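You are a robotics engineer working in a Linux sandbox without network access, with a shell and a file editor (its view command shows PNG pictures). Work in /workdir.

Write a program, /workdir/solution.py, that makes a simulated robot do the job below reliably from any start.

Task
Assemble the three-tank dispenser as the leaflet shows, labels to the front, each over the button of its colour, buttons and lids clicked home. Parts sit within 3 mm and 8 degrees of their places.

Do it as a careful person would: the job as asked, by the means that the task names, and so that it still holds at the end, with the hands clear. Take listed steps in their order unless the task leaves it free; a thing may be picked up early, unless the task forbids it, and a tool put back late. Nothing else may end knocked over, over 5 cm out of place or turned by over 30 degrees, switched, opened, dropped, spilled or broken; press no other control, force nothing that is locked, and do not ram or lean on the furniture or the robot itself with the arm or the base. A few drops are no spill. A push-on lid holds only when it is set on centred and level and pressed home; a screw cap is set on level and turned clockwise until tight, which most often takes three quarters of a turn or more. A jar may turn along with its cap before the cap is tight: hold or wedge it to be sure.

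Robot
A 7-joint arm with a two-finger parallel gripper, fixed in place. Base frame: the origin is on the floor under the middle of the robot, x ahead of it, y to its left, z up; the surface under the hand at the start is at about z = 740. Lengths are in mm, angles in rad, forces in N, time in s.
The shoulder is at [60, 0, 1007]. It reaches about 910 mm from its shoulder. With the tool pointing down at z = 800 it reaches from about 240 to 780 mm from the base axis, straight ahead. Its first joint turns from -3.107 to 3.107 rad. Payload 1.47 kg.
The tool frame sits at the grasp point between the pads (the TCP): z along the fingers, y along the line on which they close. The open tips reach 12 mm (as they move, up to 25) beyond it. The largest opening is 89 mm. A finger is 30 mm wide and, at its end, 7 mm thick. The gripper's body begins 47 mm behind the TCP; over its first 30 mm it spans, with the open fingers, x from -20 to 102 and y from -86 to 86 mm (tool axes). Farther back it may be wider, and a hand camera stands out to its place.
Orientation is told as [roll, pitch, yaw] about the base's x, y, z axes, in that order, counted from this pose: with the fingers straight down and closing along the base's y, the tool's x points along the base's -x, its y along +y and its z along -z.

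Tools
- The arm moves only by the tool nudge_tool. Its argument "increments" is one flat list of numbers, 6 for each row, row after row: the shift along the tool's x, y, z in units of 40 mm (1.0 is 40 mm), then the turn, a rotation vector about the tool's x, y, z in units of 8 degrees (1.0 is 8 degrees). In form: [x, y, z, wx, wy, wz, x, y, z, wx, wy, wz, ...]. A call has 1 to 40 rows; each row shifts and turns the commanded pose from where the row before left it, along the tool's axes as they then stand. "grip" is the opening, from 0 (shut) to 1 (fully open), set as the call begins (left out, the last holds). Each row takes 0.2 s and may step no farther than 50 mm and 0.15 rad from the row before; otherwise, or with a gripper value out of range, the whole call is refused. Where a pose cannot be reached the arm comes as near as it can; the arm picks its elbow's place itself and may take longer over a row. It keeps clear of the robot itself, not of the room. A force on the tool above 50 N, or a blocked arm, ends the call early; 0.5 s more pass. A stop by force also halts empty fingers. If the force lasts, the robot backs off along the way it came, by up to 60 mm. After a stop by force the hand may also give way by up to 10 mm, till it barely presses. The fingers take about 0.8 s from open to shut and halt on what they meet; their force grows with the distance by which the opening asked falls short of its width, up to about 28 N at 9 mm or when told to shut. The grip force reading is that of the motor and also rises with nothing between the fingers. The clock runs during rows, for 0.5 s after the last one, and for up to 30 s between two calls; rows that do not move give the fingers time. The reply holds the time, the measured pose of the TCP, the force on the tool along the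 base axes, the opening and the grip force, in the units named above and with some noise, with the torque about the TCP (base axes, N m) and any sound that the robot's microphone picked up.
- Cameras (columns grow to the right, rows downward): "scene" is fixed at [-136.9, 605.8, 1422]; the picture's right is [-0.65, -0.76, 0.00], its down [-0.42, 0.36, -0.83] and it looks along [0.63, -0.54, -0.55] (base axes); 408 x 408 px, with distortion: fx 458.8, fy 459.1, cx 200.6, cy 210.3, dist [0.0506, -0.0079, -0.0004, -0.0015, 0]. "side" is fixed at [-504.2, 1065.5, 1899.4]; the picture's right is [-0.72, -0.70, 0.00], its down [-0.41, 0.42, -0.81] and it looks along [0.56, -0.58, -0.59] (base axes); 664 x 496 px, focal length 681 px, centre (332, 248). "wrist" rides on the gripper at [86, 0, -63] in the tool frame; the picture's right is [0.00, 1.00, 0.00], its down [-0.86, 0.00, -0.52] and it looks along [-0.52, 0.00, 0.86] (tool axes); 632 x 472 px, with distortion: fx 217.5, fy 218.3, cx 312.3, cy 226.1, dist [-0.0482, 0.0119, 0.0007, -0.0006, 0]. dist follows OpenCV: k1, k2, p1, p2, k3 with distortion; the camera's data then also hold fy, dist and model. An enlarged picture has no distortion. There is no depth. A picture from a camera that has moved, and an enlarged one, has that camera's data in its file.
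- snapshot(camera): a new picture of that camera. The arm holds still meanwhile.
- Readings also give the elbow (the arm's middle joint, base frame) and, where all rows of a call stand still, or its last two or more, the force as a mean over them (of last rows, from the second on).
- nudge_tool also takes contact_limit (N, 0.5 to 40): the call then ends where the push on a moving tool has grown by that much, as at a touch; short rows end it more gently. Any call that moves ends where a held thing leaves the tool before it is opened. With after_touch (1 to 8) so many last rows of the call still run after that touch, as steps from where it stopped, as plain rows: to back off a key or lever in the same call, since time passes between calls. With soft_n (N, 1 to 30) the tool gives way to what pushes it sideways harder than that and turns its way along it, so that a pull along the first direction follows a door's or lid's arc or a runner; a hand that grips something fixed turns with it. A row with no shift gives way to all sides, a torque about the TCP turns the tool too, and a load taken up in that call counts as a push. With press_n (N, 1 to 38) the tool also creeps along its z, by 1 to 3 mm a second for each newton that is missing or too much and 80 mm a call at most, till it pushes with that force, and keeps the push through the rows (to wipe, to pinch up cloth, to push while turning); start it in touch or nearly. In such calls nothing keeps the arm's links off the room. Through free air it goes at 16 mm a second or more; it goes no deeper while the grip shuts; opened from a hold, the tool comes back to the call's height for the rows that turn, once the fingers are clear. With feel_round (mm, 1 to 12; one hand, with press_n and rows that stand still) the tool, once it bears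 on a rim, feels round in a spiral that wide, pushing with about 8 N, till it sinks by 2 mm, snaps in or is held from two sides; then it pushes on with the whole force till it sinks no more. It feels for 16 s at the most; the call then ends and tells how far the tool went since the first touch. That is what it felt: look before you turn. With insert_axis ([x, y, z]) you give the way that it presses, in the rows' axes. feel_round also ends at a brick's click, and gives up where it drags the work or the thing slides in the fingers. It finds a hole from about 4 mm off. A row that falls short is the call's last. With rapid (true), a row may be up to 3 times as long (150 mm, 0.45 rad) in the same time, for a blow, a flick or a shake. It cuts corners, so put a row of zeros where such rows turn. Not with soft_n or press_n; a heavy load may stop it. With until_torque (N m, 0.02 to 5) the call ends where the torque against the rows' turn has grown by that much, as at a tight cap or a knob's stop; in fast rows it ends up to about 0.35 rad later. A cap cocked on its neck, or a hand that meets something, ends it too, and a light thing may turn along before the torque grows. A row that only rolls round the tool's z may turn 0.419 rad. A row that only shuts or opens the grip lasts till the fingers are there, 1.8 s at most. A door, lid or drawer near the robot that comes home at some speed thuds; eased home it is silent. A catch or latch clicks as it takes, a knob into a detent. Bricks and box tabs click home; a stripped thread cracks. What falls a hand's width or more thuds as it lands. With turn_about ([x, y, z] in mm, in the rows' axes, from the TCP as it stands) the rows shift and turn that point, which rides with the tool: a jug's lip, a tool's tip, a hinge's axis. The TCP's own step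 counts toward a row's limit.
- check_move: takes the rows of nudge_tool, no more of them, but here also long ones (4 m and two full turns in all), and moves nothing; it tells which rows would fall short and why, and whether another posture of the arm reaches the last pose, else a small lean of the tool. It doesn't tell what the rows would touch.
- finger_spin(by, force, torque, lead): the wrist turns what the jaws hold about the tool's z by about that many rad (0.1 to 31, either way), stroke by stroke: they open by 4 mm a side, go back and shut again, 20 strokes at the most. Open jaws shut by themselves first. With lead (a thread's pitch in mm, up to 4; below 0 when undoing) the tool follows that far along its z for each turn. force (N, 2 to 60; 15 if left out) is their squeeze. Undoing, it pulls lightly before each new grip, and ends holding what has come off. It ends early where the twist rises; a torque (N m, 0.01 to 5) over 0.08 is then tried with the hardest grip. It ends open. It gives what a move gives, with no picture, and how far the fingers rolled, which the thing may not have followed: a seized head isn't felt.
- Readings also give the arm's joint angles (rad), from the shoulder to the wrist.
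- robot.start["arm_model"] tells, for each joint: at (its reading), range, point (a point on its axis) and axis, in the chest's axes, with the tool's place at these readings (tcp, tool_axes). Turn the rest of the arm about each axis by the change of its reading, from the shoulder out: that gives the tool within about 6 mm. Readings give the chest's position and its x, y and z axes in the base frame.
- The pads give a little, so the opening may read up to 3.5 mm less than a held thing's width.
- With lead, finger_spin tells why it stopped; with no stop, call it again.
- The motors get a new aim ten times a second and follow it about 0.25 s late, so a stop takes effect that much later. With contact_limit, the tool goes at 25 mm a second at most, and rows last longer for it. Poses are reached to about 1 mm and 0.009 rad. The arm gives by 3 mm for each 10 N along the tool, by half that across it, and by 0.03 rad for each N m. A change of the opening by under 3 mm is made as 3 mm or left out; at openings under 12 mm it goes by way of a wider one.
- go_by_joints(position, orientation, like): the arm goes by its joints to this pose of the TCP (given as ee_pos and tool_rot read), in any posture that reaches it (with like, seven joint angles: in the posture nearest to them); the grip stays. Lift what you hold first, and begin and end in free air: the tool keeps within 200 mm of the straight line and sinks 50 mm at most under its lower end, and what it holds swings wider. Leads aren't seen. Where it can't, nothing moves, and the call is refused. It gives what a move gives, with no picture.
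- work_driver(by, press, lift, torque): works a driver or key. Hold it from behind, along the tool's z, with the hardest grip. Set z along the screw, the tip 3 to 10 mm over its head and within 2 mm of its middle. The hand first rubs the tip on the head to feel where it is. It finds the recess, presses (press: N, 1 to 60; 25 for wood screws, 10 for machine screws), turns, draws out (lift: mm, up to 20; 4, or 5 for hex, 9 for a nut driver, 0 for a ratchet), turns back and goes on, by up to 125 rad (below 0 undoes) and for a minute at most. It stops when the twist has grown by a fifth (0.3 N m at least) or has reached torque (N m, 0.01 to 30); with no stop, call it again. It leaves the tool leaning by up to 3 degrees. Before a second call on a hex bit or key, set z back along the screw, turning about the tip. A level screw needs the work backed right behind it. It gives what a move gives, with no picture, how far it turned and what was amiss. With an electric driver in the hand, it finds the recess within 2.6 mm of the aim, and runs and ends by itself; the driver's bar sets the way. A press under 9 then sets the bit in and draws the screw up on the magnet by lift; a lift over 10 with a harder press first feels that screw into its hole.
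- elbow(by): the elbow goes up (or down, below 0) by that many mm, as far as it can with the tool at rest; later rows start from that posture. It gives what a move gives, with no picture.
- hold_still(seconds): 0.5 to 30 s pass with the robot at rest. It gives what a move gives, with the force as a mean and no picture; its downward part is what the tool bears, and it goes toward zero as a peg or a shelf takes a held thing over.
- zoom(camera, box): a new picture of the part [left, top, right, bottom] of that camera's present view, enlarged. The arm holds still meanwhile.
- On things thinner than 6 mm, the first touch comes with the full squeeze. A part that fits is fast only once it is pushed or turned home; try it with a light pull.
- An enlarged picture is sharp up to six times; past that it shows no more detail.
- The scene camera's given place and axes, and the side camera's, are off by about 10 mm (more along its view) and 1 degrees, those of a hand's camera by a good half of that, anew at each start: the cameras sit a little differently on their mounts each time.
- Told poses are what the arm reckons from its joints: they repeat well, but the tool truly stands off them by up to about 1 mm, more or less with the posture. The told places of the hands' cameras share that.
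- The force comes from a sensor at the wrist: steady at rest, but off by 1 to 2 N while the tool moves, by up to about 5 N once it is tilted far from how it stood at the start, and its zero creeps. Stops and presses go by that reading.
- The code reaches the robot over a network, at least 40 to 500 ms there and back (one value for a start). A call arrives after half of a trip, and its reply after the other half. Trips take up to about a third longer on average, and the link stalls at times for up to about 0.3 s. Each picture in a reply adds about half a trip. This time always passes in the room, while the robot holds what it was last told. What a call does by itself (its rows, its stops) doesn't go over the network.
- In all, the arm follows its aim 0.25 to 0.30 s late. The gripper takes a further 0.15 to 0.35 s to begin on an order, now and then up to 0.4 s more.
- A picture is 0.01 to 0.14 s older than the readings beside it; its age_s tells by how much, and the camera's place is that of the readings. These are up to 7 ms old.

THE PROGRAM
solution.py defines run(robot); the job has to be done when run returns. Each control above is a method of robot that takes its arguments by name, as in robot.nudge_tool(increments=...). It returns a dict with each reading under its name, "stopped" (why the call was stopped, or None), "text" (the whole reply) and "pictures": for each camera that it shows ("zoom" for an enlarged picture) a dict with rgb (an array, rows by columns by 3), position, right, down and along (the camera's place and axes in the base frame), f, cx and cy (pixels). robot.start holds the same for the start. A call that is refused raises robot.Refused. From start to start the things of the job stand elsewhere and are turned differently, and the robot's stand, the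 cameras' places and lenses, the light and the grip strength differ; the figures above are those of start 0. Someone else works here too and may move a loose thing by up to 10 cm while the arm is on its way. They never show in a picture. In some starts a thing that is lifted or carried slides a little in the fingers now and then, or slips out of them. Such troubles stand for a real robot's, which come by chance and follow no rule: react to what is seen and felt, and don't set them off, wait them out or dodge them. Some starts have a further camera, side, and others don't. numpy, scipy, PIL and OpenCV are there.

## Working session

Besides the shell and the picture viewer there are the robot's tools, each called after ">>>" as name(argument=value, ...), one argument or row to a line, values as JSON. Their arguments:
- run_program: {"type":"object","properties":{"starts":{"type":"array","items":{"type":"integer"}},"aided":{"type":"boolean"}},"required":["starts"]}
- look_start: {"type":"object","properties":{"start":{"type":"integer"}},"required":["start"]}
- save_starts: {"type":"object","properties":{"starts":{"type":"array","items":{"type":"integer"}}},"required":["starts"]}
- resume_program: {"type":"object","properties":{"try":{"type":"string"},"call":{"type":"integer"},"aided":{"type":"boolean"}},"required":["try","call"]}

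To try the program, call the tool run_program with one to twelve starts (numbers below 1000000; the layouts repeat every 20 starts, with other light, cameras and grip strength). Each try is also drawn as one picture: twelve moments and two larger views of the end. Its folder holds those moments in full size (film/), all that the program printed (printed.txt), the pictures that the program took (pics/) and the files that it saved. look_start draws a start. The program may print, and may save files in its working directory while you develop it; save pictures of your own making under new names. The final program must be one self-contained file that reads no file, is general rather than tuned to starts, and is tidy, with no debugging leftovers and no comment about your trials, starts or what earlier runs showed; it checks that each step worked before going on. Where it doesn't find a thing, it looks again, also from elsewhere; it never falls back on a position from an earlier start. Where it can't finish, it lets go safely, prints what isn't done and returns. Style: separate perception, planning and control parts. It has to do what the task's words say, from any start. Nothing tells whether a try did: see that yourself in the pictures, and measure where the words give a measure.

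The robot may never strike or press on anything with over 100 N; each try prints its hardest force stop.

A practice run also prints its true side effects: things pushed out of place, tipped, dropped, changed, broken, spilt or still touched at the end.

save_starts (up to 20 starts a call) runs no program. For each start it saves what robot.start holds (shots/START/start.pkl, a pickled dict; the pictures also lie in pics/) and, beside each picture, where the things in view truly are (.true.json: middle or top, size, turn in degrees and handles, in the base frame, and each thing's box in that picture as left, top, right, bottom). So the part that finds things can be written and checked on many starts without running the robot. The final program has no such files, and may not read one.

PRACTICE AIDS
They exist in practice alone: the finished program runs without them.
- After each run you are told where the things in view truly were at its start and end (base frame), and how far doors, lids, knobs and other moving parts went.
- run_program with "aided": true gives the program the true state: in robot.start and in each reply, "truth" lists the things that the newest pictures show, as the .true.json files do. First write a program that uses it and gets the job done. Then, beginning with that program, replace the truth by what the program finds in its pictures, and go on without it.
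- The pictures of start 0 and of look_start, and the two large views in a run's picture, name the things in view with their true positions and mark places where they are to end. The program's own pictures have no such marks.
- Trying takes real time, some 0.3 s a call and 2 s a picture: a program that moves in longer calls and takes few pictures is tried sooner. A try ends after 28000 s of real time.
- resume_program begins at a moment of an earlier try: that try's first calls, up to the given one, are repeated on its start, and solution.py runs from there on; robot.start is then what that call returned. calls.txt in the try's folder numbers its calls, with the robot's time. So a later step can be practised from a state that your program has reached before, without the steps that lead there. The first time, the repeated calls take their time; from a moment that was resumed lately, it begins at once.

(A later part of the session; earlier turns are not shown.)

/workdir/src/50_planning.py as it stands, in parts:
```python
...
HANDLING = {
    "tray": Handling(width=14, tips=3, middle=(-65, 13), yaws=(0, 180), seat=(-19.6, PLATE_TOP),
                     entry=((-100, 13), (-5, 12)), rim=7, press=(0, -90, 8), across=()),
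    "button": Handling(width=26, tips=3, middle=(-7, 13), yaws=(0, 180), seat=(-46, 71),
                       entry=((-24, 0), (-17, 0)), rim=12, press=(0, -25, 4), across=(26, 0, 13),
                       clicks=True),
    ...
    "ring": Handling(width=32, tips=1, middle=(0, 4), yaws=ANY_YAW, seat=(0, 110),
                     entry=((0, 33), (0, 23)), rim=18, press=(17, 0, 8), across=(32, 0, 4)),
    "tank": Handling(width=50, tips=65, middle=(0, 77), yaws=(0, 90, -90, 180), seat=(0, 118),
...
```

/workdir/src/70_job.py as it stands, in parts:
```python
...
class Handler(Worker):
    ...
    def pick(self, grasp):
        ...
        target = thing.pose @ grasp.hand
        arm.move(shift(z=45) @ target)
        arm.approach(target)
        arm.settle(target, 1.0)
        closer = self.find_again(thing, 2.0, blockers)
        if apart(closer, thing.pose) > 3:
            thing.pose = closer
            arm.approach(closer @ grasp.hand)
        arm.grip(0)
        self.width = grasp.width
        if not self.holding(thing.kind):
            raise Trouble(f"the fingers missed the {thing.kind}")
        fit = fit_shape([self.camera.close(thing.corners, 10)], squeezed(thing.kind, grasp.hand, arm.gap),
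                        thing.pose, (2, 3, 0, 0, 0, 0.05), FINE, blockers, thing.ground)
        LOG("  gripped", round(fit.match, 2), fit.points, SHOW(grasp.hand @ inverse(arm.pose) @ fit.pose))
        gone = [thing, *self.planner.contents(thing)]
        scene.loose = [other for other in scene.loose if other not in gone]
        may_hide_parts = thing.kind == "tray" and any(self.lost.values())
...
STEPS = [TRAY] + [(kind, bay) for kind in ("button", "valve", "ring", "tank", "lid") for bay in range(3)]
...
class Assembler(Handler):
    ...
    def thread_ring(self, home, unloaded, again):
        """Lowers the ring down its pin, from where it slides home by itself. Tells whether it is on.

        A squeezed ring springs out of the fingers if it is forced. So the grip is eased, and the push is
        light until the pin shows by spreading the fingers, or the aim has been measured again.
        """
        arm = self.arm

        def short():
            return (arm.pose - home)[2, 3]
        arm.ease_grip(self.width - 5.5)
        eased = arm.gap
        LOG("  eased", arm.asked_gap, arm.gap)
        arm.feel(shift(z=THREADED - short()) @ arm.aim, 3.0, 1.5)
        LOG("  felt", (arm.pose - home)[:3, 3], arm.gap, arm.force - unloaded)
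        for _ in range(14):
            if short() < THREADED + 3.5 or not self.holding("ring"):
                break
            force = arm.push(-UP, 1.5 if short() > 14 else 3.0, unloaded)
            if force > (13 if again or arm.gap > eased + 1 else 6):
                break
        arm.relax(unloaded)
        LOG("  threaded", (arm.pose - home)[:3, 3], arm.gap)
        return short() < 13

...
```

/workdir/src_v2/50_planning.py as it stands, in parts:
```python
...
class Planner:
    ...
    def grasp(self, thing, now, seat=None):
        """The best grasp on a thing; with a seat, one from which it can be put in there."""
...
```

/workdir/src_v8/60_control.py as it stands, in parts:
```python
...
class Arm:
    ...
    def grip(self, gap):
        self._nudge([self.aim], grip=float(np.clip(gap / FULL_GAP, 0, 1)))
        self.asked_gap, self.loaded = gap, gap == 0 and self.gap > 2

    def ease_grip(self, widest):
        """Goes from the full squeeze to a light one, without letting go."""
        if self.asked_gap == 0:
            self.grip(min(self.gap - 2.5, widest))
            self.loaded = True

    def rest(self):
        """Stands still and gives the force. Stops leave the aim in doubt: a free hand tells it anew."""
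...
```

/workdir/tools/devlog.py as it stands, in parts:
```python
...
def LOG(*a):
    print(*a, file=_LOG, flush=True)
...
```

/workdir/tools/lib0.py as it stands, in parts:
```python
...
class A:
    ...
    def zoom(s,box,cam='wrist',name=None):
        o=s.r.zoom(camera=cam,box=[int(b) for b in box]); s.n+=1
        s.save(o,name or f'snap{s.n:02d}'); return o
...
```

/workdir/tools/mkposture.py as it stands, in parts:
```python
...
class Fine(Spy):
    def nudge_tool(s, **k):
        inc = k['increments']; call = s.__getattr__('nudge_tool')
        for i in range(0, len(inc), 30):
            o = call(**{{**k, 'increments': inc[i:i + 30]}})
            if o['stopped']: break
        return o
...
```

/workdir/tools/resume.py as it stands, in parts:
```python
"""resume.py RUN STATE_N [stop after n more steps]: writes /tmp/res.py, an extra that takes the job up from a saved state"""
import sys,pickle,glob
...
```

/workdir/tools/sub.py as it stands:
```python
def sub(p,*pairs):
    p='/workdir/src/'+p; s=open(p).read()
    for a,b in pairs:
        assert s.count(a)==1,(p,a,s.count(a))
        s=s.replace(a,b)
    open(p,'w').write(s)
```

```bash
cd /workdir && ls runs/053_start66 | head; cat runs/053_start66/printed.txt | head; ls runs/055_start66 | head -20; ls runs/061_start66; cat runs/061_start66/printed.txt | cut -c1-220 | head -20; cat runs/060_start66/printed.txt | cut -c1-220 | head -20
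```

```text
calls.txt
film
film.png
pics
printed.txt
solution.py
Not done: middle tank, left lid, middle lid
cal.pkl
calls.txt
film
film.png
log.txt
p0004.pkl
p0005.pkl
p0011.pkl
p0012.pkl
p0015.pkl
p0016.pkl
p0019.pkl
p0020.pkl
p0023.pkl
p0024.pkl
p0030.pkl
p0031.pkl
p0034.pkl
p0035.pkl
p0038.pkl
calls.txt
film
film.png
printed.txt
solution.py
start 690.6 [500.1, -5.9, 927.5] F [-0.5, 0.0, 0.5] M [0.03, -0.09, 0.0] gap 0.0 18.1   
start 690.6 [500.1, -5.9, 927.5] F [-0.5, 0.0, 0.5] M [0.03, -0.09, 0.0] gap 0.0 18.1   
Traceback (most recent call last):
  File "solution.py", line 13, in run
    grip(min(s["finger_gap"]-2.5,26.5))
    ~~~~^^^^^^^^^^^^^^^^^^^^^^^^^^^^^^^
  File "solution.py", line 7, in grip
    def grip(g): return show("grip %.1f" % g, robot.nudge_tool(increments=[0.0] * 6, grip=g / 88.8))
                                              ~~~~~~~~~~~~~~~~^^^^^^^^^^^^^^^^^^^^^^^^^^^^^^^^^^^^^
Refused: -0.028153153153153154 is not a number from 0 to 1
```

```bash
cd /workdir && ls runs/055_start66/state*; tail -3 runs/055_start66/calls.txt; head -3 runs/055_start66/calls.txt; tail -12 runs/055_start66/log.txt | cut -c1-250; head -5 runs/055_start66/log.txt | cut -c1-250; sed -n 296,317p src/50_planning.py; sed -n 356,613p src/50_planning.py
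```

```text
runs/055_start66/state0054.pkl
156 325.1 s nudge_tool
157 325.4 s check_move
158 328.2 s nudge_tool
1 1.0 s nudge_tool
2 1.3 s check_move
3 7.7 s nudge_tool
#148 nudge incre=[274.3, -419.2, 120.8, 17.3, -31.0, -62.3, 25] -> 308.9 [510.4, 162.8, 1032.7] [0.0, -0.1, -114.9] F [0.0, 0.6, 0.3] M [-0.05, -0.01, 0.0] gap 88.9 0.0 J [1.01, 0.0, -0.66, 1.85, -0.0, 1.29, -0.79] 
#149 elbow by=-30 -> 311.0 [511.6, 161.8, 1033.6] [0.1, 0.0, -114.9] F [-0.1, 0.0, 0.2] M [0.01, -0.04, 0.02] gap 88.9 0.0 J [1.77, 0.48, -1.7, 1.82, 0.49, 1.4, -1.17] 
#150 go_by posit=[511.05, 161.68, 1033.36] orien=[0.0, -0.0, -2.01] like=[0.34, 0.0, 0.0, 1.85, 0.0, 1.29, -0.79] -> 313.9 [511.3, 161.6, 1033.8] [0.1, -0.2, -114.8] F [-0.1, 0.6, 0.2] M [-0.06, -0.03, 0.0] gap 88.9 0.1 J [0.52, 0.0, -0.18, 1.85, -0.
#152 nudge incre=[-218.9, 256.1, -106.4, -17.3, 31.0, 62.3, 18] -> 318.6 [424.2, -227.3, 1096.2] [-0.3, 31.1, 179.5] F [-0.2, -0.1, -0.5] M [0.04, -0.08, 0.01] gap 88.9 0.1 J [-0.05, -0.59, -0.52, 2.33, -0.0, 0.87, -0.56] 
VIEW over
#154 nudge incre=[2.2, -180.6, 1.3, 0.0, 0.0, 0.0, 10] -> 321.7 [427.6, -45.5, 1095.6] [-0.1, 31.0, 179.6] F [0.1, 0.0, -0.3] M [0.02, -0.03, 0.0] gap 88.9 0.0 J [-0.04, -0.8, -0.09, 2.53, -0.01, 0.86, -0.11] 
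VIEW over
#156 nudge incre=[-2.2, -181.1, -1.3, -0.0, 0.0, -0.0, 10] -> 325.1 [426.0, 135.6, 1095.9] [-0.1, 31.1, 179.6] F [0.1, 0.0, -0.2] M [0.03, -0.03, 0.01] gap 88.9 0.0 J [0.04, -0.73, 0.33, 2.46, 0.05, 0.87, 0.32] 
VIEW over
#158 nudge incre=[0.0, -180.9, -0.0, -0.0, 0.0, -0.0, 10] -> 328.2 [427.2, 316.4, 1095.6] [-0.1, 31.1, 179.6] F [-0.2, 0.1, -0.5] M [0.02, -0.08, 0.01] gap 88.9 0.1 J [-0.1, -0.42, 0.82, 2.12, -0.07, 0.91, 0.78] 
VIEW over
END
#1 nudge incre=[0.0, 0.0, 0.0, 0.0, 0.0, 0.0, 1] grip=1.0 -> 1.0 [323.8, 261.0, 1138.8] [-0.1, 0.0, 0.0] F [0.03, -0.01, 0.01] M [-0.01, 0.02, 0.0] gap 88.9 0.0 J [0.76, -0.33, 0.01, 1.88, 0.0, 1.59, -2.37] 
#3 nudge incre=[96.1, 9.3, 70.5, -47.9, 31.1, 172.1, 28] -> 7.7 [329.8, 417.2, 1096.0] [-0.1, 30.9, 178.9] F [0.2, -0.4, -0.2] M [0.05, 0.0, 0.03] gap 88.9 0.1 J [0.04, -0.27, 1.03, 1.94, -0.27, 1.1, 1.2] 
#4 zoom [6, 57, 322, 293] T drip tray [398.0, 239.0, 752.0] rel [-115.2, 177.2, 331.8] yaw -93.0 tilt 0 ['stopped', 'text', '1.91 times; it has an f, cx and cy of its own', 'truth', 'pictures']
#5 zoom [310, 57, 626, 293] T drip tray [398.0, 239.0, 752.0] rel [-115.2, 177.2, 331.8] yaw -93.0 tilt 0 ['stopped', 'text', '1.90 times; it has an f, cx and cy of its own', 'truth', 'pictures']
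#7 nudge incre=[242.4, 171.4, 6.0, -12.9, -31.0, 46.4, 14] -> 12.4 [499.4, 151.9, 1154.2] [-0.2, -0.1, 130.2] F [-0.1, 0.3, 0.0] M [-0.04, -0.02, 0.0] gap 88.9 0.1 J [-0.22, -0.0, 0.56, 1.5, 0.0, 1.64, 1.2] 

@dataclass(frozen=True)
class Handling:
    """How a kind of part is held and put in. Places are in the part's or the housing's axes."""
    width: float     # between the pads
    tips: float      # height of the lowest finger corner over the part's base
    middle: tuple    # x and z of the point at which the pads bear
    yaws: tuple      # the hand's possible turns about the part, in degrees
    seat: tuple      # x and z of the part's place in the housing
    entry: tuple     # x and z from the seat: two free stops on the way in
    rim: float       # how far before the seat a part that misses is stopped
    press: tuple     # the opening, and x and z of the finger tips, for pressing it home
    across: tuple    # the width, and x and z of the pads, for taking it when it has fallen over
    clicks: bool = False

    @property
    def way(self):
        """The direction in which the part goes home at last."""
        return np.array([1.0, 0.0, 0.0]) if self.entry[-1][0] else -UP


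ANY_YAW = tuple(range(-165, 181, 15))


def headroom(hand, width):
    """How far the hand stays over the plane z = 0. Its body counts as lower than it is."""
    points = hand_points(width + 14)
    return (apply(hand, points)[:, 2] - 9 * (points[:, 2] < -25)).min()


@functools.lru_cache(maxsize=None)
def hands_across(kind, tilt):
    """The hand's poses, in a fallen part's axes, that take it across its y axis; the most upright first."""
    (width, x, z), rest, hands = HANDLING[kind].across, resting(kind, tilt), []
    own = apply(rest, shape_points(SHAPES[kind]))
    for slant, yaw in itertools.product(sorted(range(-48, 69, 6), key=abs), (0, np.pi)):
        hand = hand_pose(apply(rest, (x, 0, z)), yaw, deg(slant))
        inside = apply(inverse(hand), own)
        inside = inside[(np.abs(inside[:, 0]) < 17) & (np.abs(inside[:, 1]) > 10)]
        hand = hand @ shift(z=min(10, 35 + inside[:, 2].min()) - finger_reach(width))
        lift = max(2 - headroom(hand, width), 0)
        if lift < 10:
            hands.append(inverse(rest) @ shift(z=lift) @ hand)
    return hands


def righted(tilt):
    """The tilt at which a fallen part is set down next: a quarter turn is as much as the hand can do."""
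    return int(np.sign(tilt) * max(abs(tilt) - 90, 0))


def righting_hands(kind, tilt):
    """Those hands across a fallen part that can bring it lowest over the table once it is turned."""
    hands, rest = hands_across(kind, tilt), resting(kind, righted(tilt))
    rooms = [min(headroom(rest @ hand, HANDLING[kind].across[0]), 0) for hand in hands]
    return [hand for hand, room in zip(hands, rooms) if room > max(rooms) - 3.5]


def next_hand(kind, tilt):
    """The hand's pose with which a part that rests at this tilt is best taken up again."""
    if tilt and tilt in RESTS[kind]:
        return righting_hands(kind, tilt)[0]
    return inverse(resting(kind, tilt)) @ hand_on(kind, 0, 0)


@dataclass
class Grasp:
    """A way to take a thing: the opening for it, and the loose things that have to go first."""
    thing: Thing
    part: np.ndarray    # the thing's pose, turned within its symmetry to face the hand
    hand: np.ndarray    # the hand's pose in these axes
    width: float
    cost: float
    gap: float = 0.0
    in_way: list = field(default_factory=list)

    @property
    def pose(self):
        return self.part @ self.hand


def grasps_on(thing, hands=hands_across):
    """All the ways to take a thing."""
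    kind, how, period = thing.kind, HANDLING[thing.kind], deg(RESTS[thing.kind][thing.tilt])
    if thing.tilt:
        rest = resting(kind, thing.tilt)
        parts = [thing.ground @ turn(z=spin) @ rest for spin in np.arange(0, 6.2, period)]
        return [Grasp(thing, part, hand, how.across[0], 2 * lean(part @ hand @ FINGERS_DOWN))
                for part in parts for hand in hands(kind, thing.tilt)]
    grasps = []
    for yaw, tilt in itertools.product(deg(how.yaws), deg(TILTS)):
        aside = yaw if kind == "tank" else wrap(yaw, period) if period else 0.0
        cost = abs(tilt) * (3 + (tilt > 0)) + (1.0 if kind == "tank" else 0.7) * min(abs(aside), 1.5)
        part = thing.pose @ turn(z=yaw - aside)
        grasps.append(Grasp(thing, part, hand_on(kind, aside, tilt), how.width, cost))
    return grasps


def tight_grasps(thing):
    """More ways to take an upright thing in a tight spot. They serve only to move it from there."""
    if thing.tilt:
        return []
    kind, grasps = thing.kind, []
    top = corners_of(SHAPES[kind])[:, 2].max()
    for how in [HANDLING[kind]] + [BUTTON_LENGTHWISE] * (kind == "button"):
        yaws = range(0, 360, 5) if how.yaws is ANY_YAW else how.yaws
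        for yaw, tilt, aside in itertools.product(deg(yaws), deg(range(-36, 21, 4)), (-8, 0, 8)):
            if top - how.tips - (15 - aside * np.sign(tilt)) * np.tan(abs(tilt)) > 1.7:
                cost = 3 * abs(tilt) + abs(aside) / 10
                grasps.append(Grasp(thing, thing.pose, hand_at(how, yaw, tilt, aside), how.width, cost))
    return grasps


class Planner:
    """Chooses grasps, places for setting things down, and courses."""

    def __init__(self, kinematics, scene):
        self.kinematics, self.scene = kinematics, scene
        self.tried = []   # the hand's poses at earlier grasps, which are not taken again so readily

    def room_at(self, pose, gap, limit=40.0):
        """How far the hand keeps from everything at this pose, up to a limit."""
        placed = self.scene.fixtures() + [thing.placed for thing in self.scene.loose]
        return Obstacles(placed).clearance(apply(pose, hand_points(gap)), limit)

    def struck(self, poses, points, spare, but=None):
        """The loose things that points come near on their way through these poses."""
        return [thing for thing in self.scene.loose if thing is not but
                and Obstacles([thing.placed]).along(poses, points, spare) < spare]

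    def can_insert(self, kind, hand, seat):
        """Tells whether a hand that holds a part like this has reach and room to put it in."""
        poses = [pose @ hand for pose in way_in(kind, seat)]
        poses.insert(0, shift(z=50) @ poses[0])
        points = hand_points(HANDLING[kind].width + 9)
        if kind == "button" and apply(hand, points)[:, 2].min() > 9:
            return False   # the pads have to bear on it in line with its stem
        return (np.isfinite(self.kinematics.costs(poses)).all()
                and Obstacles(self.scene.fixtures()).along(poses, points, 5.0) > 0.5)

    def can_fit(self, kind, seat):
        """Tells whether any usual hand could put a part in this seat."""
        return any(self.can_insert(kind, hand_on(kind, 0, tilt), seat) for tilt in deg(TILTS))

    def choose(self, options, suits=lambda grasp: True):
        """The best of some grasps on one thing, with its opening and the loose things in its way."""
        if not options:
            return None
        thing, poses = options[0].thing, np.array([option.pose for option in options])
        costs = np.maximum(self.kinematics.costs(poses), self.kinematics.costs(shift(z=FREE_AIR) @ poses))
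        for option, pose, cost in zip(options, poses, costs):
            option.cost += 0.5 * cost + 3 * sum(
                apart(pose, other) < 25 and np.linalg.norm(untwist(inverse(other) @ pose)[3:]) < deg(25)
                for other in self.tried)
        fixed = Obstacles(self.scene.fixtures())
        loose = Obstacles([other.placed for other in self.scene.loose if other is not thing])
        best = None
        for option in sorted(options, key=lambda option: option.cost):
            if option.cost >= (best.cost if best else np.inf):
                break
            path = [shift(z=FREE_AIR) @ option.pose, shift(z=4) @ option.pose]
            for spare, extra in ((14, 0.0), (8, 0.6)):
                points = hand_points(option.width + spare)
                room = fixed.along(path, points, 16.0)
                if room < 3.5:
                    continue
                near = loose.along(path, points, room)
                in_way = self.struck(path, points, 3.5, thing) if near < 3.5 else []
                cost = option.cost + extra + (16 - max(near, 3.5)) ** 2 / 80 + 4 * len(in_way)
                if cost < (best.cost if best else np.inf) and suits(option):
                    best = replace(option, cost=cost, gap=option.width + spare, in_way=in_way)
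                if near >= 16:
                    break
        return best

    def grasp_for_seat(self, thing, seat):
        """The best grasp from which an upright part can be put in its seat."""
        kind, roll = thing.kind, self.kinematics.roll
        options = [option for option in grasps_on(thing) if kind == "tank" or option.hand[1, 1] > 0]
        for option in options:
            option.cost += 0.125 * abs(roll(option.pose) - roll(seat @ option.hand))
        grasp = self.choose(options, lambda option: self.can_insert(kind, option.hand, seat))
        if grasp:
            points = hand_points(HANDLING[kind].width + 9, (SHAPES[kind], inverse(grasp.hand)))
            poses = [pose @ grasp.hand for pose in way_in(kind, seat)]
            grasp.in_way += self.struck([shift(z=FREE_AIR) @ poses[0], *poses], points, 7.0, thing)
            grasp.in_way += self.contents(thing)
        return grasp

    def contents(self, thing):
        """What has fallen into a tray."""
        if thing.kind != "tray":
            return []
        return self.struck([thing.pose @ shift(z=5)], skin(SHAPES["tray"][0]), 0.1, thing)

    def grasp_for_righting(self, thing):
        """The best free grasp with which a fallen part can be turned toward upright and set down."""
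        grasp = self.choose(grasps_on(thing, righting_hands))
        if grasp and not grasp.in_way and next(self.free_spots(thing, grasp.hand, righted(thing.tilt)), None):
            return grasp
        return None

    def grasp_for_clearing(self, things):
        """A free grasp on one of these things, or else on something that hinders taking them."""
        queue = list(things)
        for options in (grasps_on, tight_grasps):
            for thing in queue:
                grasp = self.choose(options(thing))
                if grasp and not grasp.in_way:
                    return grasp
                queue += [other for other in (grasp.in_way if grasp else ()) if other not in queue]
        return None

    def free_spots(self, thing, hand, tilt, keep_free=()):
        """Yields the thing at places where this hand can set it down at a tilt, to be taken up again."""
        scene, rest = self.scene, resting(thing.kind, tilt)
        placed = scene.fixtures() + [other.placed for other in scene.loose if other is not thing]
        size = 60.0 if thing.kind == "tray" else 35.0
        spots = scene.table.grid(15.0).reshape(-1, 3)
        reach = np.linalg.norm((spots - self.kinematics.shoulder)[:, :2], axis=1)
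        spots = spots[(reach > 340) & (reach < 660) & (scene.table.inside(spots) > size)]
        room = np.min([depth_in(other, apply(inverse(pose), spots + z * UP))
                       for other, pose in [*placed, *keep_free] for z in (4, 36)], 0)
        cost = np.linalg.norm(spots - thing.pose[:3, 3], axis=1) / 12 - room.clip(None, size + 45)
        cost -= scene.table.inside(spots).clip(None, 90) / 2
        obstacles, reserved = Obstacles(placed), Obstacles(keep_free)
        own = apply(rest, shape_points(SHAPES[thing.kind]))
        how, hands = HANDLING[thing.kind], [rest @ hand, rest @ next_hand(thing.kind, tilt)]
        fingers = hand_points(max(how.width + 30, how.across[0] + 14 if thing.tilt else 0))
        bodies = [own, *(apply(pose, fingers) for pose in hands)]
        yaws = [0, 35, -35, 70, -70] + [105, -105, 140, -140, 180] * bool(thing.tilt)
        cost[room < size] = np.inf
        for _ in range(120):
            if np.isinf(cost.min(initial=np.inf)):
                return
            spot = spots[cost.argmin()]
            cost[np.linalg.norm(spots - spot, axis=1) < 25] = np.inf
            for yaw in deg(yaws):
                ground = shift(*spot) @ turn(z=heading(scene.table.axes) + yaw)
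                path = [shift(z=FREE_AIR) @ ground, ground]
                stops = [stop @ pose for stop in path for pose in hands]
                if (scene.table.inside(apply(ground, own)).min() > 12
                        and reserved.clearance(apply(ground, own), 10.0) >= 10
                        and all(obstacles.along(path, points, 12.0) >= 12 for points in bodies)
                        and self.kinematics.costs(stops).max() < 1.6):
                    yield replace(thing, pose=ground @ rest, tilt=tilt)
                    break

    def joint_way(self, now, points, chance):
        """Postures that lead the empty hand to a plain one, as far from everything as a search finds."""
        kinematics, scene = self.kinematics, self.scene
        obstacles = Obstacles(scene.fixtures() + [scene.layer(FREE_AIR - 20)])
        low, high = kinematics.limits
        best, most = [], 0.0
        for goal in kinematics.plain_postures(heading(scene.table.axes), now) * 20:
            via = ((now + goal) / 2 + 0.4 * chance.normal(size=7)).clip(low + 0.25, high - 0.25)
            way = np.r_[np.linspace(now, via, 21)[1:], np.linspace(via, goal, 21)[1:]]
            room = 130.0
            for tool, joints in zip(*kinematics.forward(way)[:2]):
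                if room > most:
                    room = min(obstacles.clearance(apply(tool, points), room),
                               obstacles.clearance(joints[3:], room + 60) - 60)
            if room > max(most, 30.0):
                best, most = list(way[4::5]), room
        return best

    def courses(self, start, goal, now, points, load, sure):
        """Yields poses that lead the hand from start to goal, for each way to wind the last joint.

        An empty hand stays above everything loose. A load (its points in the tool's axes) is
        carried no higher than the things in its way ask for, if it is sure where these are.
        """
        height = FREE_AIR if load is None else 0.0 if sure else OVER_FALLEN
        postures, costs = (values[:, 0] for values in self.kinematics.postures([goal]))
        for index in np.argsort(costs + 0.25 * np.abs(postures - now).max(1)):
            if np.isfinite(costs[index]):
                rolls = self.kinematics.roll(start, now[6]), self.kinematics.roll(goal, postures[index, 6])
                yield Course(self.kinematics, self.scene, start, goal, rolls, points, load, height).best()
```

```bash
cd /workdir && cat tools/sub.py && python3 - <<'E'
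exec(open('tools/sub.py').read())
sub('50_planning.py',
 ("    clicks: bool = False\n", "    clicks: bool = False\n    shut: float = 0.0   # the opening asked to grip it\n"),
 ("entry=((0, 33), (0, 23)), rim=18, press=(17, 0, 8), across=(32, 0, 4)),",
  "entry=((0, 33), (0, 23)), rim=18, press=(17, 0, 8), across=(32, 0, 4), shut=28.0),"))
sub('60_control.py',
 ("gap, gap == 0 and self.gap > 2\n", "gap, self.gap > gap + 1.5\n"),
 ('''    def ease_grip(self, widest):
        """Goes from the full squeeze to a light one, without letting go."""
        if self.asked_gap == 0:
            self.grip(min(self.gap - 2.5, widest))
            self.loaded = True

''', ''))
sub('70_job.py',
 ("        arm.grip(0)\n        self.width = grasp.width", "        arm.grip(HANDLING[thing.kind].shut)\n        self.width = grasp.width"),
 ('''        arm.ease_grip(self.width - 5.5)
        eased = arm.gap
        LOG("  eased", arm.asked_gap, arm.gap)
''', '''        eased = arm.gap
        LOG("  eased", arm.asked_gap, arm.gap)
'''))
E
python3 tools/resume.py runs/055_start66 54
python3 - <<'E'
s=open('/tmp/res.py').read()
s=s.replace('for step in [x for x in STEPS if x not in job.done][99:]: job.failures[step] = 99',
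'''job.stale = False
    for step in STEPS: job.failures[step] = 0 if step in (("valve", 0), ("ring", 0)) else 99''')
open('/tmp/res.py','w').write(s)
E
grep -n "job.stale" /tmp/res.py | cut -c1-100; tools/build.sh tools/devlog.py /tmp/res.py
```

```text
def sub(p,*pairs):
    p='/workdir/src/'+p; s=open(p).read()
    for a,b in pairs:
        assert s.count(a)==1,(p,a,s.count(a))
        s=s.replace(a,b)
    open(p,'w').write(s)
16:    job.bay_hues, job.done, job.stale = d["hues"], d["done"], True
18:    job.stale = False
```

>>> run_program(
  starts=[66],
  aided=true,
)

```text
start 66: the program ran to its end; ended at 96 s after 60 calls; force stops 0; side effects: none; picture: runs/062_start66/film.png
truly, at the start (base frame, mm): drip tray middle [398.0, 239.0, 752.0], turned -93.0 degrees; valve middle [586.0, -33.0, 770.0], turned 86.0 degrees; seal ring middle [527.0, 283.0, 744.0], turned 166.0 degrees; green label tank middle [627.0, 348.0, 785.0], turned -61.0 degrees; valve middle [521.0, -356.0, 770.0], turned -84.0 degrees; seal ring middle [647.0, 80.0, 744.0], turned -80.0 degrees; yellow label tank middle [622.0, 184.0, 785.0], turned -93.0 degrees; valve middle [344.0, -486.0, 770.0], turned -148.0 degrees; seal ring middle [326.0, 17.0, 744.0], turned -147.0 degrees; pink label tank middle [619.0, 441.0, 785.0], turned -172.0 degrees; green push button middle [334.0, -270.0, 753.0], turned -121.0 degrees; tank lid middle [505.0, -223.0, 752.0], turned -131.0 degrees; yellow push button middle [290.0, -373.0, 753.0], turned -95.0 degrees; tank lid middle [438.0, -314.0, 752.0], turned -91.0 degrees; pink push button middle [330.0, -67.0, 753.0], turned -95.0 degrees; tank lid middle [454.0, -382.0, 752.0], turned -93.0 degrees
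truly, at the end (base frame, mm): drip tray middle [398.0, 239.0, 752.0], turned -93.0 degrees; valve middle [586.0, -33.0, 770.0], turned 86.0 degrees; seal ring middle [501.0, 74.0, 854.0], turned 162.0 degrees; green label tank middle [627.0, 348.0, 785.0], turned -61.0 degrees; valve middle [521.0, -356.0, 770.0], turned -84.0 degrees; seal ring middle [647.0, 80.0, 744.0], turned -80.0 degrees; yellow label tank middle [622.0, 184.0, 785.0], turned -93.0 degrees; valve middle [501.0, 74.0, 838.0], turned -56.0 degrees; seal ring middle [326.0, 17.0, 744.0], turned -147.0 degrees; pink label tank middle [619.0, 441.0, 785.0], turned -172.0 degrees; green push button middle [334.0, -270.0, 753.0], turned -121.0 degrees; tank lid middle [505.0, -223.0, 752.0], turned -131.0 degrees; yellow push button middle [290.0, -373.0, 753.0], turned -95.0 degrees; tank lid middle [438.0, -314.0, 752.0], turned -91.0 degrees; pink push button middle [330.0, -67.0, 753.0], turned -95.0 degrees; tank lid middle [454.0, -382.0, 752.0], turned -93.0 degrees
2 done
```

```bash
cd /workdir; sed -n '/===== ring/,$p' runs/062_start66/log.txt | sed 's/ J \[.*\]//' | cut -c1-240
```

```text
===== ring 0
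PICK ring 0 [527.66 281.91 740.  ] cost 0.05 gap 46 [527.66 281.91 765.55  -0.    -0.    -0.3 ]
#31 nudge incre=[-46.4, 207.7, 66.2, 0.0, 8.0, 0.2, 10] -> 56.5 [527.1, 282.0, 878.4] [-0.1, -0.1, -0.1] F [0.2, 0.0, -0.1] M [0.02, 0.02, 0.0] gap 20.9 0.0 
#32 nudge incre=[0.0, 0.0, 0.0, 0.0, 0.0, 0.0, 1] grip=0.52 -> 58.1 [527.1, 281.7, 878.3] [-0.1, -0.1, -0.1] F [0.17, 0.1, -0.15] M [0.0, 0.01, 0.0] gap 45.5 0.1 
#33 nudge incre=[0.0, 0.0, 0.0, 0.0, 0.0, 0.0, 2] -> 59.3 [527.1, 281.7, 878.4] [-0.1, -0.1, -0.1] F [0.18, 0.11, -0.16] M [0.0, 0.02, -0.01] gap 45.5 0.1 
#34 snapshot  T seal ring [527.0, 283.0, 744.0] rel [0.4, 1.6, 134.4] yaw 166.0 tilt 0 
#35 nudge incre=[0.0, 0.0, 67.6, 0.0, 0.0, -0.0, 9] conta=6.0 -> 63.4 [527.0, 281.9, 811.2] [-0.1, -0.1, -0.1] F [0.2, 0.1, 0.0] M [0.0, 0.01, -0.01] gap 45.5 0.1 
#36 zoom [262, 184, 371, 266] T seal ring [527.0, 283.0, 744.0] rel [0.1, 1.2, 67.2] yaw 166.0 tilt 0 
  seen (0.95, 1.0, -0.45, 0.02) [-0.84  0.63  0.   -0.   -0.    0.  ]
#37 nudge incre=[0.8, 0.6, 0.0, 0.0, -0.0, -0.0, 1] -> 65.0 [525.9, 282.5, 811.0] [-0.1, -0.1, -0.1] F [0.1, 0.2, -0.2] M [-0.01, -0.01, 0.0] gap 45.5 0.1 
#38 nudge incre=[0.0, 0.0, 45.0, -0.0, -0.0, 0.0, 6] conta=6.0 -> 67.6 [526.4, 282.3, 765.8] [-0.1, -0.1, -0.1] F [0.1, 0.0, 0.0] M [0.0, -0.01, 0.0] gap 45.5 0.1 
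#39 zoom [263, 225, 374, 308] T seal ring [527.0, 283.0, 744.0] rel [-0.6, 0.7, 21.8] yaw 166.0 tilt 0 
  seen (0.94, 1.0, -0.62, 0.02) [-0.14 -0.11  0.   -0.   -0.   -0.  ]
#40 nudge incre=[0.0, 0.0, 0.0, 0.0, 0.0, 0.0, 1] grip=0.32 -> 69.9 [526.4, 282.3, 766.1] [-0.1, -0.1, -0.1] F [0.16, 0.07, 0.11] M [-0.02, 0.0, 0.0] gap 29.9 5.8 
#41 zoom [259, 221, 378, 311] T seal ring [527.0, 283.0, 744.0] rel [-0.6, 0.7, 22.1] yaw 166.0 tilt 0 
  gripped 0.82 223 [ 0.07 -0.21 -0.55  0.11  0.12 -0.51]
#43 nudge incre=[25.8, -208.1, -143.5, 0.1, -0.1, -0.7, 22] -> 76.1 [501.3, 73.3, 909.4] [0.0, -0.1, 0.4] F [0.2, 0.3, -0.1] M [-0.03, 0.01, 0.0] gap 29.9 5.8 
#44 zoom [236, 191, 400, 314] T seal ring [501.0, 74.0, 887.0] rel [0.3, 0.7, 22.4] yaw 166.0 tilt 0 
  hold 0.87 161 [-0.65  0.19  0.45 -0.01  0.19 -0.  ] | slid 0.86 163 [ 0.27  0.17 -0.48  0.03 -0.75  0.  ] 
  seat 0.88 251 [ 0.13  0.02 -0.33 -0.   -0.    0.06]
  valve 0.84 74 [ 0.4  -0.63  0.    0.   -0.    0.  ]
#45 nudge incre=[-1.0, -0.8, 0.8, -0.0, -0.2, -0.1, 1] -> 77.8 [501.6, 72.9, 908.0] [-0.1, -0.2, 0.9] F [0.2, 0.0, 0.0] M [0.01, 0.0, 0.0] gap 29.9 5.6 
#46 nudge incre=[0.0, 0.0, 0.0, 0.0, 0.0, 0.0, 2] -> 79.0 [501.6, 73.0, 908.3] [0.0, -0.2, 0.9] F [0.07, 0.19, -0.02] M [-0.04, -0.01, 0.0] gap 29.9 6.1 
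#47 nudge incre=[0.1, 0.0, 10.0, 0.0, 0.0, -0.0, 2] conta=6.0 -> 80.2 [501.9, 73.0, 898.8] [0.0, -0.1, 0.9] F [0.2, 0.0, 0.0] M [0.01, 0.01, 0.01] gap 29.9 5.6 
#48 nudge incre=[0.4, 0.5, 0.3, 0.1, -0.2, 0.3, 1] -> 81.2 [500.8, 74.1, 898.4] [-0.4, -0.5, 0.4] F [0.1, 0.1, 0.1] M [-0.02, 0.0, -0.01] gap 29.9 5.6 
  eased 28.0 29.9
#49 nudge incre=[0.2, 0.1, 19.1, 0.0, 0.0, 0.0, 13] conta=3.0 -> 83.2 [501.2, 73.7, 892.3] [-0.4, -0.5, 0.4] F [0.3, 0.3, 0.0] M [-0.05, 0.02, 0.0] gap 29.9 5.4 stopped in row 6: the force on the tool changed by as much as was aske
  felt [-0.09 -0.07 16.98] 29.9 [0.23 0.11 0.02]
#50 nudge incre=[-0.0, 0.0, 1.5, 0.0, 0.0, 0.0, 3] -> 84.7 [501.4, 73.8, 892.4] [-0.4, -0.5, 0.4] F [-0.45, 0.18, 2.48] M [-0.03, 0.01, 0.0] gap 29.9 5.9 
#51 nudge incre=[0.1, 0.0, 1.5, 0.0, 0.0, 0.0, 3] -> 86.0 [501.5, 74.2, 891.0] [-0.4, -0.5, 0.4] F [-0.75, 0.23, 4.17] M [-0.04, 0.03, 0.0] gap 30.8 7.0 
#52 nudge incre=[0.2, 0.0, 1.5, 0.0, 0.0, 0.0, 3] -> 87.5 [501.4, 74.1, 890.8] [-0.3, -0.6, 0.4] F [-0.44, 0.83, 5.5] M [0.0, 0.06, 0.0] gap 30.8 7.4 
#53 nudge incre=[0.1, 0.1, 1.5, 0.0, 0.0, 0.0, 3] -> 88.9 [500.8, 73.8, 886.2] [-0.1, -0.6, 0.4] F [-0.05, 0.63, 0.89] M [-0.03, 0.02, -0.01] gap 30.8 8.6 
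#54 nudge incre=[0.1, 0.1, 3.0, 0.0, 0.0, 0.0, 3] -> 90.3 [500.7, 74.0, 883.6] [-0.1, -0.6, 0.4] F [-0.06, 0.42, 0.18] M [-0.03, 0.02, 0.01] gap 30.8 7.6 
#55 nudge incre=[0.1, 0.1, 3.0, 0.0, 0.0, 0.0, 3] -> 91.7 [500.7, 74.0, 880.7] [-0.1, -0.6, 0.4] F [0.01, 0.41, 0.38] M [-0.05, 0.05, 0.0] gap 30.8 8.2 
  threaded [-0.59  0.23  5.38] 30.8
#56 nudge incre=[0.0, 0.0, 0.0, 0.0, 0.0, 0.0, 1] grip=0.46 -> 93.2 [500.8, 74.0, 880.7] [-0.1, -0.6, 0.4] F [0.28, 0.26, 0.32] M [-0.02, 0.03, 0.0] gap 40.5 0.1 
#58 nudge incre=[24.7, 0.0, -72.8, -0.4, -7.5, 0.5, 5] -> 95.4 [474.4, 73.5, 951.8] [0.1, -8.0, 0.1] F [0.3, 0.0, -0.2] M [0.0, 0.01, 0.0] gap 40.5 0.1 
#59 zoom [260, 175, 372, 258] T seal ring [501.0, 74.0, 854.0] rel [-12.7, 0.2, 100.6] yaw 162.0 tilt 0 
  seat 0.84 370 [-0.41  0.14  0.   -0.    0.    0.01]
  placed ring (0.7, 1.0, -0.58, 0.02) 233 [ 0.08 -0.84  0.81  0.39  0.01 -0.11] True
END
```

```bash
cd /workdir && cat > solution.py <<'E'
import numpy as np
def run(robot):
    rng = np.random.default_rng(1)
    st = {"o": robot.start}
    def nud(**k):
        st["o"] = o = robot.nudge_tool(**k); return o
    def grip(g): return nud(increments=[0.0] * 6, grip=g / 88.8)
    def go(x=0, y=0, z=0, n=1, rest=0, **k): return nud(increments=[-x / 40 / n, y / 40 / n, -z / 40 / n, 0, 0, 0] * n + [0.0] * 6 * rest, **k)
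    def to(p, n=1):
        for i in range(3):
            d = np.array(p) - st["o"]["ee_pos"]
            if np.linalg.norm(d) < 0.45: break
            go(*(d if i == 0 else 0.7 * d), n=n if i == 0 else 1)
    def ring():
        o = robot.zoom(camera="wrist", box=[240, 190, 390, 302]); p = np.array(st["o"]["ee_pos"])
        t = min([t for t in o["truth"] if "ring" in t["name"]], key=lambda t: np.linalg.norm(t["centre"] - p))
        return np.round(t["centre"] - p, 1).tolist(), t["tilt"]
    top = np.array(robot.start["ee_pos"]); rest = top + [-0.8, -120, 0]
    for asked in (28, 29, 29.5, 30, 30.5):
        for k in range(5):
            to(rest, 5); to(rest + [0, 0, -34.5], 3); grip(42); o = grip(asked); g0, f0 = o["finger_gap"], o["grip_force"]
            to(rest, 2); off = rng.uniform(-0.7, 0.7, 2); to(top + [*off, 0], 5); g1 = st["o"]["finger_gap"]
            fs = []
            for i in range(9):
                o = go(z=-(4 if i == 0 else 1.5), rest=2); fs.append(round(o["mean force"][2], 1))
                if o["stopped"] or fs[-1] > 12: print("   ", o["stopped"]); break
            g2 = o["finger_gap"]; dz = round(o["ee_pos"][2] - top[2], 1)
            to(top, 2)
            print(asked, off.round(1), "gap", g0, f0, g1, g2, "F", fs, dz, ring() if k in (0, 4) else "")
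    print(st["o"]["text"][-200:])
E
```

```text
(no output)
```

>>> resume_program(
  try="062_start66",
  call=48,
  aided=true,
)

```text
start 66: the program ran to its end; ended at 875 s after 623 calls; force stops 1, the hardest at 86 N; side effects: triple seal0 on the floor; picture: runs/063_start66/film.png
truly, at the start (base frame, mm): drip tray middle [398.0, 239.0, 752.0], turned -93.0 degrees; valve middle [586.0, -33.0, 770.0], turned 86.0 degrees; seal ring middle [527.0, 283.0, 744.0], turned 166.0 degrees; green label tank middle [627.0, 348.0, 785.0], turned -61.0 degrees; valve middle [521.0, -356.0, 770.0], turned -84.0 degrees; seal ring middle [647.0, 80.0, 744.0], turned -80.0 degrees; yellow label tank middle [622.0, 184.0, 785.0], turned -93.0 degrees; valve middle [344.0, -486.0, 770.0], turned -148.0 degrees; seal ring middle [326.0, 17.0, 744.0], turned -147.0 degrees; pink label tank middle [619.0, 441.0, 785.0], turned -172.0 degrees; green push button middle [334.0, -270.0, 753.0], turned -121.0 degrees; tank lid middle [505.0, -223.0, 752.0], turned -131.0 degrees; yellow push button middle [290.0, -373.0, 753.0], turned -95.0 degrees; tank lid middle [438.0, -314.0, 752.0], turned -91.0 degrees; pink push button middle [330.0, -67.0, 753.0], turned -95.0 degrees; tank lid middle [454.0, -382.0, 752.0], turned -93.0 degrees
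truly, at the end (base frame, mm): drip tray middle [398.0, 239.0, 752.0], turned -93.0 degrees; valve middle [586.0, -33.0, 770.0], turned 86.0 degrees; seal ring middle [683.0, 19.0, 16.0], turned -121.0 degrees; green label tank middle [627.0, 348.0, 785.0], turned -61.0 degrees; valve middle [521.0, -356.0, 770.0], turned -84.0 degrees; seal ring middle [647.0, 80.0, 744.0], turned -80.0 degrees; yellow label tank middle [622.0, 184.0, 785.0], turned -93.0 degrees; valve middle [500.0, 75.0, 838.0], turned -58.0 degrees; seal ring middle [326.0, 17.0, 744.0], turned -147.0 degrees; pink label tank middle [619.0, 441.0, 785.0], turned -172.0 degrees; green push button middle [334.0, -270.0, 753.0], turned -121.0 degrees; tank lid middle [505.0, -223.0, 752.0], turned -131.0 degrees; yellow push button middle [290.0, -373.0, 753.0], turned -95.0 degrees; tank lid middle [438.0, -314.0, 752.0], turned -91.0 degrees; pink push button middle [330.0, -67.0, 753.0], turned -95.0 degrees; tank lid middle [454.0, -382.0, 752.0], turned -93.0 degrees
3, 0.2, 0.3, 0.3] -16.2 
28 [ 0.5 -0.1] gap 29.9 6.1 29.9 31.2 F [0.2, 1.3, 3.0, 3.8, 5.6, 5.6, 0.7, 0.4, 0.5] -16.1 
28 [ 0.1 -0.7] gap 29.9 6.1 29.9 30.8 F [0.3, 0.3, 1.8, 4.4, 7.0, 9.3, 3.6, 0.6, 0.7] -15.6 ([-2.0, -0.2, -21.0], 3)
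29 [0.4 0.1] gap 30.4 3.2 30.4 30.8 F [0.2, 0.1, 0.5, 2.5, 0.3, 0.3, 0.4, 0.4, 0.3] -16.1 ([-2.4, 0.2, -21.8], 1)
29 [-0.2  0.4] gap 30.4 4.4 30.4 30.8 F [0.2, 1.1, 2.4, 4.6, 7.1, 0.3, 0.5, 0.5, 0.5] -16.6 
29 [-0.3 -0.1] gap 30.4 4.2 30.4 31.2 F [0.3, 0.3, 2.5, 4.9, 6.5, 1.5, 0.5, 0.5, 0.6] -15.6 
29 [-0.5 -0.1] gap 30.4 3.2 30.4 30.8 F [-0.1, -0.1, 1.9, 0.8, 0.2, 0.2, 0.2, 0.5, 0.6] -15.6 
29 [-0.4 -0.3] gap 30.4 3.5 30.4 30.8 F [-0.1, -0.1, 1.2, 3.3, 0.7, 0.3, 0.5, 0.6, 0.6] -15.8 ([-2.7, 0.2, -22.4], 0)
29.5 [ 0.4 -0.3] gap 30.4 2.5 30.4 30.8 F [-0.1, 1.0, 3.0, 2.8, 3.6, 2.8, 3.8, 4.3, 0.4] -15.7 ([-3.0, 0.2, -15.9], 5)
29.5 [-0.   0.7] gap 30.4 1.5 30.4 30.8 F [0.0, 0.1, 1.4, 1.7, 0.2, 0.2, 0.1, 0.2, 0.1] -15.7 
29.5 [0.6 0.3] gap 30.4 1.9 30.4 30.8 F [0.0, 0.1, 0.5, 0.2, 0.3, 0.3, 0.5, 0.7, 0.5] -15.5 
29.5 [ 0.1 -0.3] gap 30.4 2.2 30.4 30.8 F [-0.1, 0.8, 2.2, 4.2, 0.5, 0.3, 0.3, 0.3, 0.2] -16.2 
29.5 [-0.5  0.7] gap 30.4 2.1 30.4 30.8 F [0.1, 0.2, 2.6, 1.2, 0.2, 0.4, 0.3, 0.4, 0.4] -16.3 ([-2.9, -0.5, -22.4], 4)
30 [ 0.  -0.5] gap 30.4 2.2 30.4 30.8 F [0.1, 0.3, 1.9, 3.7, 4.7, 3.6, 0.3, 0.4, 0.5] -15.6 ([-3.3, -0.1, -20.0], 3)
30 [0.2 0.4] gap 30.4 2.2 30.4 30.8 F [0.2, 0.3, 1.6, 2.7, 0.7, 0.4, 0.3, 0.4, 0.4] -16.5 
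30 [0.2 0.6] gap 30.4 2.2 30.4 30.8 F [0.2, 0.3, 0.3, 0.4, 0.3, 0.3, 0.4, 0.3, 0.2] -16.5 
30 [-0.6  0. ] gap 30.4 2.1 30.4 30.8 F [0.2, 0.3, 1.7, 3.2, 3.5, 0.5, 0.6, 0.4, 0.4] -15.2 
30 [-0.1 -0.6] gap 29.9 0.0 29.9 29.9 F [0.4, 0.4, 0.5, 0.3, 0.4, 0.3, 0.4, 0.5, 0.3] -15.5 ([144.4, 6.4, -155.1], 0)
30.5 [0.2 0.5] gap 29.9 0.1 29.9 29.9 F [0.4, 0.4, 0.4, 0.4, 0.4, 0.5, 0.6, 0.5, 0.3] -16.1 ([144.4, 7.2, -154.1], 0)
30.5 [ 0.1 -0.3] gap 29.9 0.1 29.9 29.9 F [0.3, 0.6, 0.7, 0.4, 0.5, 0.5, 0.5, 0.4, 0.6] -16.8 
30.5 [0.5 0. ] gap 29.9 0.1 29.9 29.9 F [0.3, 0.4, 0.6, 0.4, 0.5, 0.4, 0.4, 0.5, 0.4] -16.0 
30.5 [0.  0.4] gap 29.9 0.0 29.9 29.9 F [0.3, 0.3, 0.3, 0.4, 0.4, 0.3, 0.3, 0.3, 0.4] -16.2 
30.5 [-0.5  0.4] gap 29.9 0.0 29.9 29.9 F [0.2, 0.4, 0.4, 0.5, 0.5, 0.5, 0.5, 0.6, 0.5] -15.8 ([145.0, 7.3, -155.0], 0)
9.1]
joints allow a turn about the tool's z of: [5.934, -0.698]
chest position: [0.1, -0.1, 1007.1]
chest axes: [[1.0, 0.0, 0.0], [0.0, 1.0, 0.0], [0.0, 0.0, 1.0]]
stops so far: 1, the hardest at 86 N
```

```bash
cd /workdir && cat runs/063_start66/printed.txt | head -5 && python3 - <<'E'
s=open('solution.py').read()
s=s.replace('''st["o"] = o = robot.nudge_tool(**k); return o''','''st["o"] = o = robot.nudge_tool(**k); st["n"] = st.get("n", 48) + 1
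        print(st["n"], np.round(np.reshape(k["increments"], (-1, 6)).sum(0)[:3] * 40, 1), len(k["increments"]) // 6, k.get("grip", ""), o["t"], o["ee_pos"], o["force"], o["moment"], o["finger_gap"], o["grip_force"], o["stopped"] or "", o.get("heard", ""), file=log, flush=True)
        if o["stopped"]: raise SystemExit
        return o''').replace('    rng =','    log = open("log.txt", "w")\n    rng =').replace('o = robot.zoom(','st["n"] += 1; o = robot.zoom(')
s=s.replace("def run(robot):","def run(robot):\n    try: _run(robot)\n    except SystemExit: pass\ndef _run(robot):")
open('solution.py','w').write(s)
E
```

```text
28 [0.  0.6] gap 29.9 6.0 29.9 30.8 F [0.0, 0.2, 1.8, 5.2, 3.3, 7.9, 8.9, 9.1, 9.9] -11.7 ([0.1, -0.6, -20.0], 27)
28 [-0.5  0.6] gap 29.9 6.1 29.9 30.8 F [0.1, 0.2, 1.7, 0.6, 0.1, 0.1, 0.1, 0.2, 0.1] -15.7 
28 [-0.3 -0.1] gap 29.9 6.2 29.9 30.8 F [-0.0, 0.1, 1.2, 4.3, 0.4, 0.3, 0.2, 0.3, 0.3] -16.2 
28 [ 0.5 -0.1] gap 29.9 6.1 29.9 31.2 F [0.2, 1.3, 3.0, 3.8, 5.6, 5.6, 0.7, 0.4, 0.5] -16.1 
28 [ 0.1 -0.7] gap 29.9 6.1 29.9 30.8 F [0.3, 0.3, 1.8, 4.4, 7.0, 9.3, 3.6, 0.6, 0.7] -15.6 ([-2.0, -0.2, -21.0], 3)
```

>>> resume_program(
  try="062_start66",
  call=48,
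  aided=true,
)

```text
start 66: the program ran to its end; ended at 110 s after 21 calls; force stops 0; side effects: none; picture: runs/064_start66/film.png
truly, at the start (base frame, mm): drip tray middle [398.0, 239.0, 752.0], turned -93.0 degrees; valve middle [586.0, -33.0, 770.0], turned 86.0 degrees; seal ring middle [527.0, 283.0, 744.0], turned 166.0 degrees; green label tank middle [627.0, 348.0, 785.0], turned -61.0 degrees; valve middle [521.0, -356.0, 770.0], turned -84.0 degrees; seal ring middle [647.0, 80.0, 744.0], turned -80.0 degrees; yellow label tank middle [622.0, 184.0, 785.0], turned -93.0 degrees; valve middle [344.0, -486.0, 770.0], turned -148.0 degrees; seal ring middle [326.0, 17.0, 744.0], turned -147.0 degrees; pink label tank middle [619.0, 441.0, 785.0], turned -172.0 degrees; green push button middle [334.0, -270.0, 753.0], turned -121.0 degrees; tank lid middle [505.0, -223.0, 752.0], turned -131.0 degrees; yellow push button middle [290.0, -373.0, 753.0], turned -95.0 degrees; tank lid middle [438.0, -314.0, 752.0], turned -91.0 degrees; pink push button middle [330.0, -67.0, 753.0], turned -95.0 degrees; tank lid middle [454.0, -382.0, 752.0], turned -93.0 degrees
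truly, at the end (base frame, mm): drip tray middle [398.0, 239.0, 752.0], turned -93.0 degrees; valve middle [586.0, -33.0, 770.0], turned 86.0 degrees; seal ring middle [401.0, 69.0, 752.0], turned -62.0 degrees; green label tank middle [627.0, 348.0, 785.0], turned -61.0 degrees; valve middle [521.0, -356.0, 770.0], turned -84.0 degrees; seal ring middle [647.0, 80.0, 744.0], turned -80.0 degrees; yellow label tank middle [622.0, 184.0, 785.0], turned -93.0 degrees; valve middle [500.0, 75.0, 838.0], turned -89.0 degrees; seal ring middle [326.0, 17.0, 744.0], turned -147.0 degrees; pink label tank middle [619.0, 441.0, 785.0], turned -172.0 degrees; green push button middle [334.0, -270.0, 753.0], turned -121.0 degrees; tank lid middle [505.0, -223.0, 752.0], turned -131.0 degrees; yellow push button middle [290.0, -373.0, 753.0], turned -95.0 degrees; tank lid middle [438.0, -314.0, 752.0], turned -91.0 degrees; pink push button middle [330.0, -67.0, 753.0], turned -95.0 degrees; tank lid middle [454.0, -382.0, 752.0], turned -93.0 degrees
```

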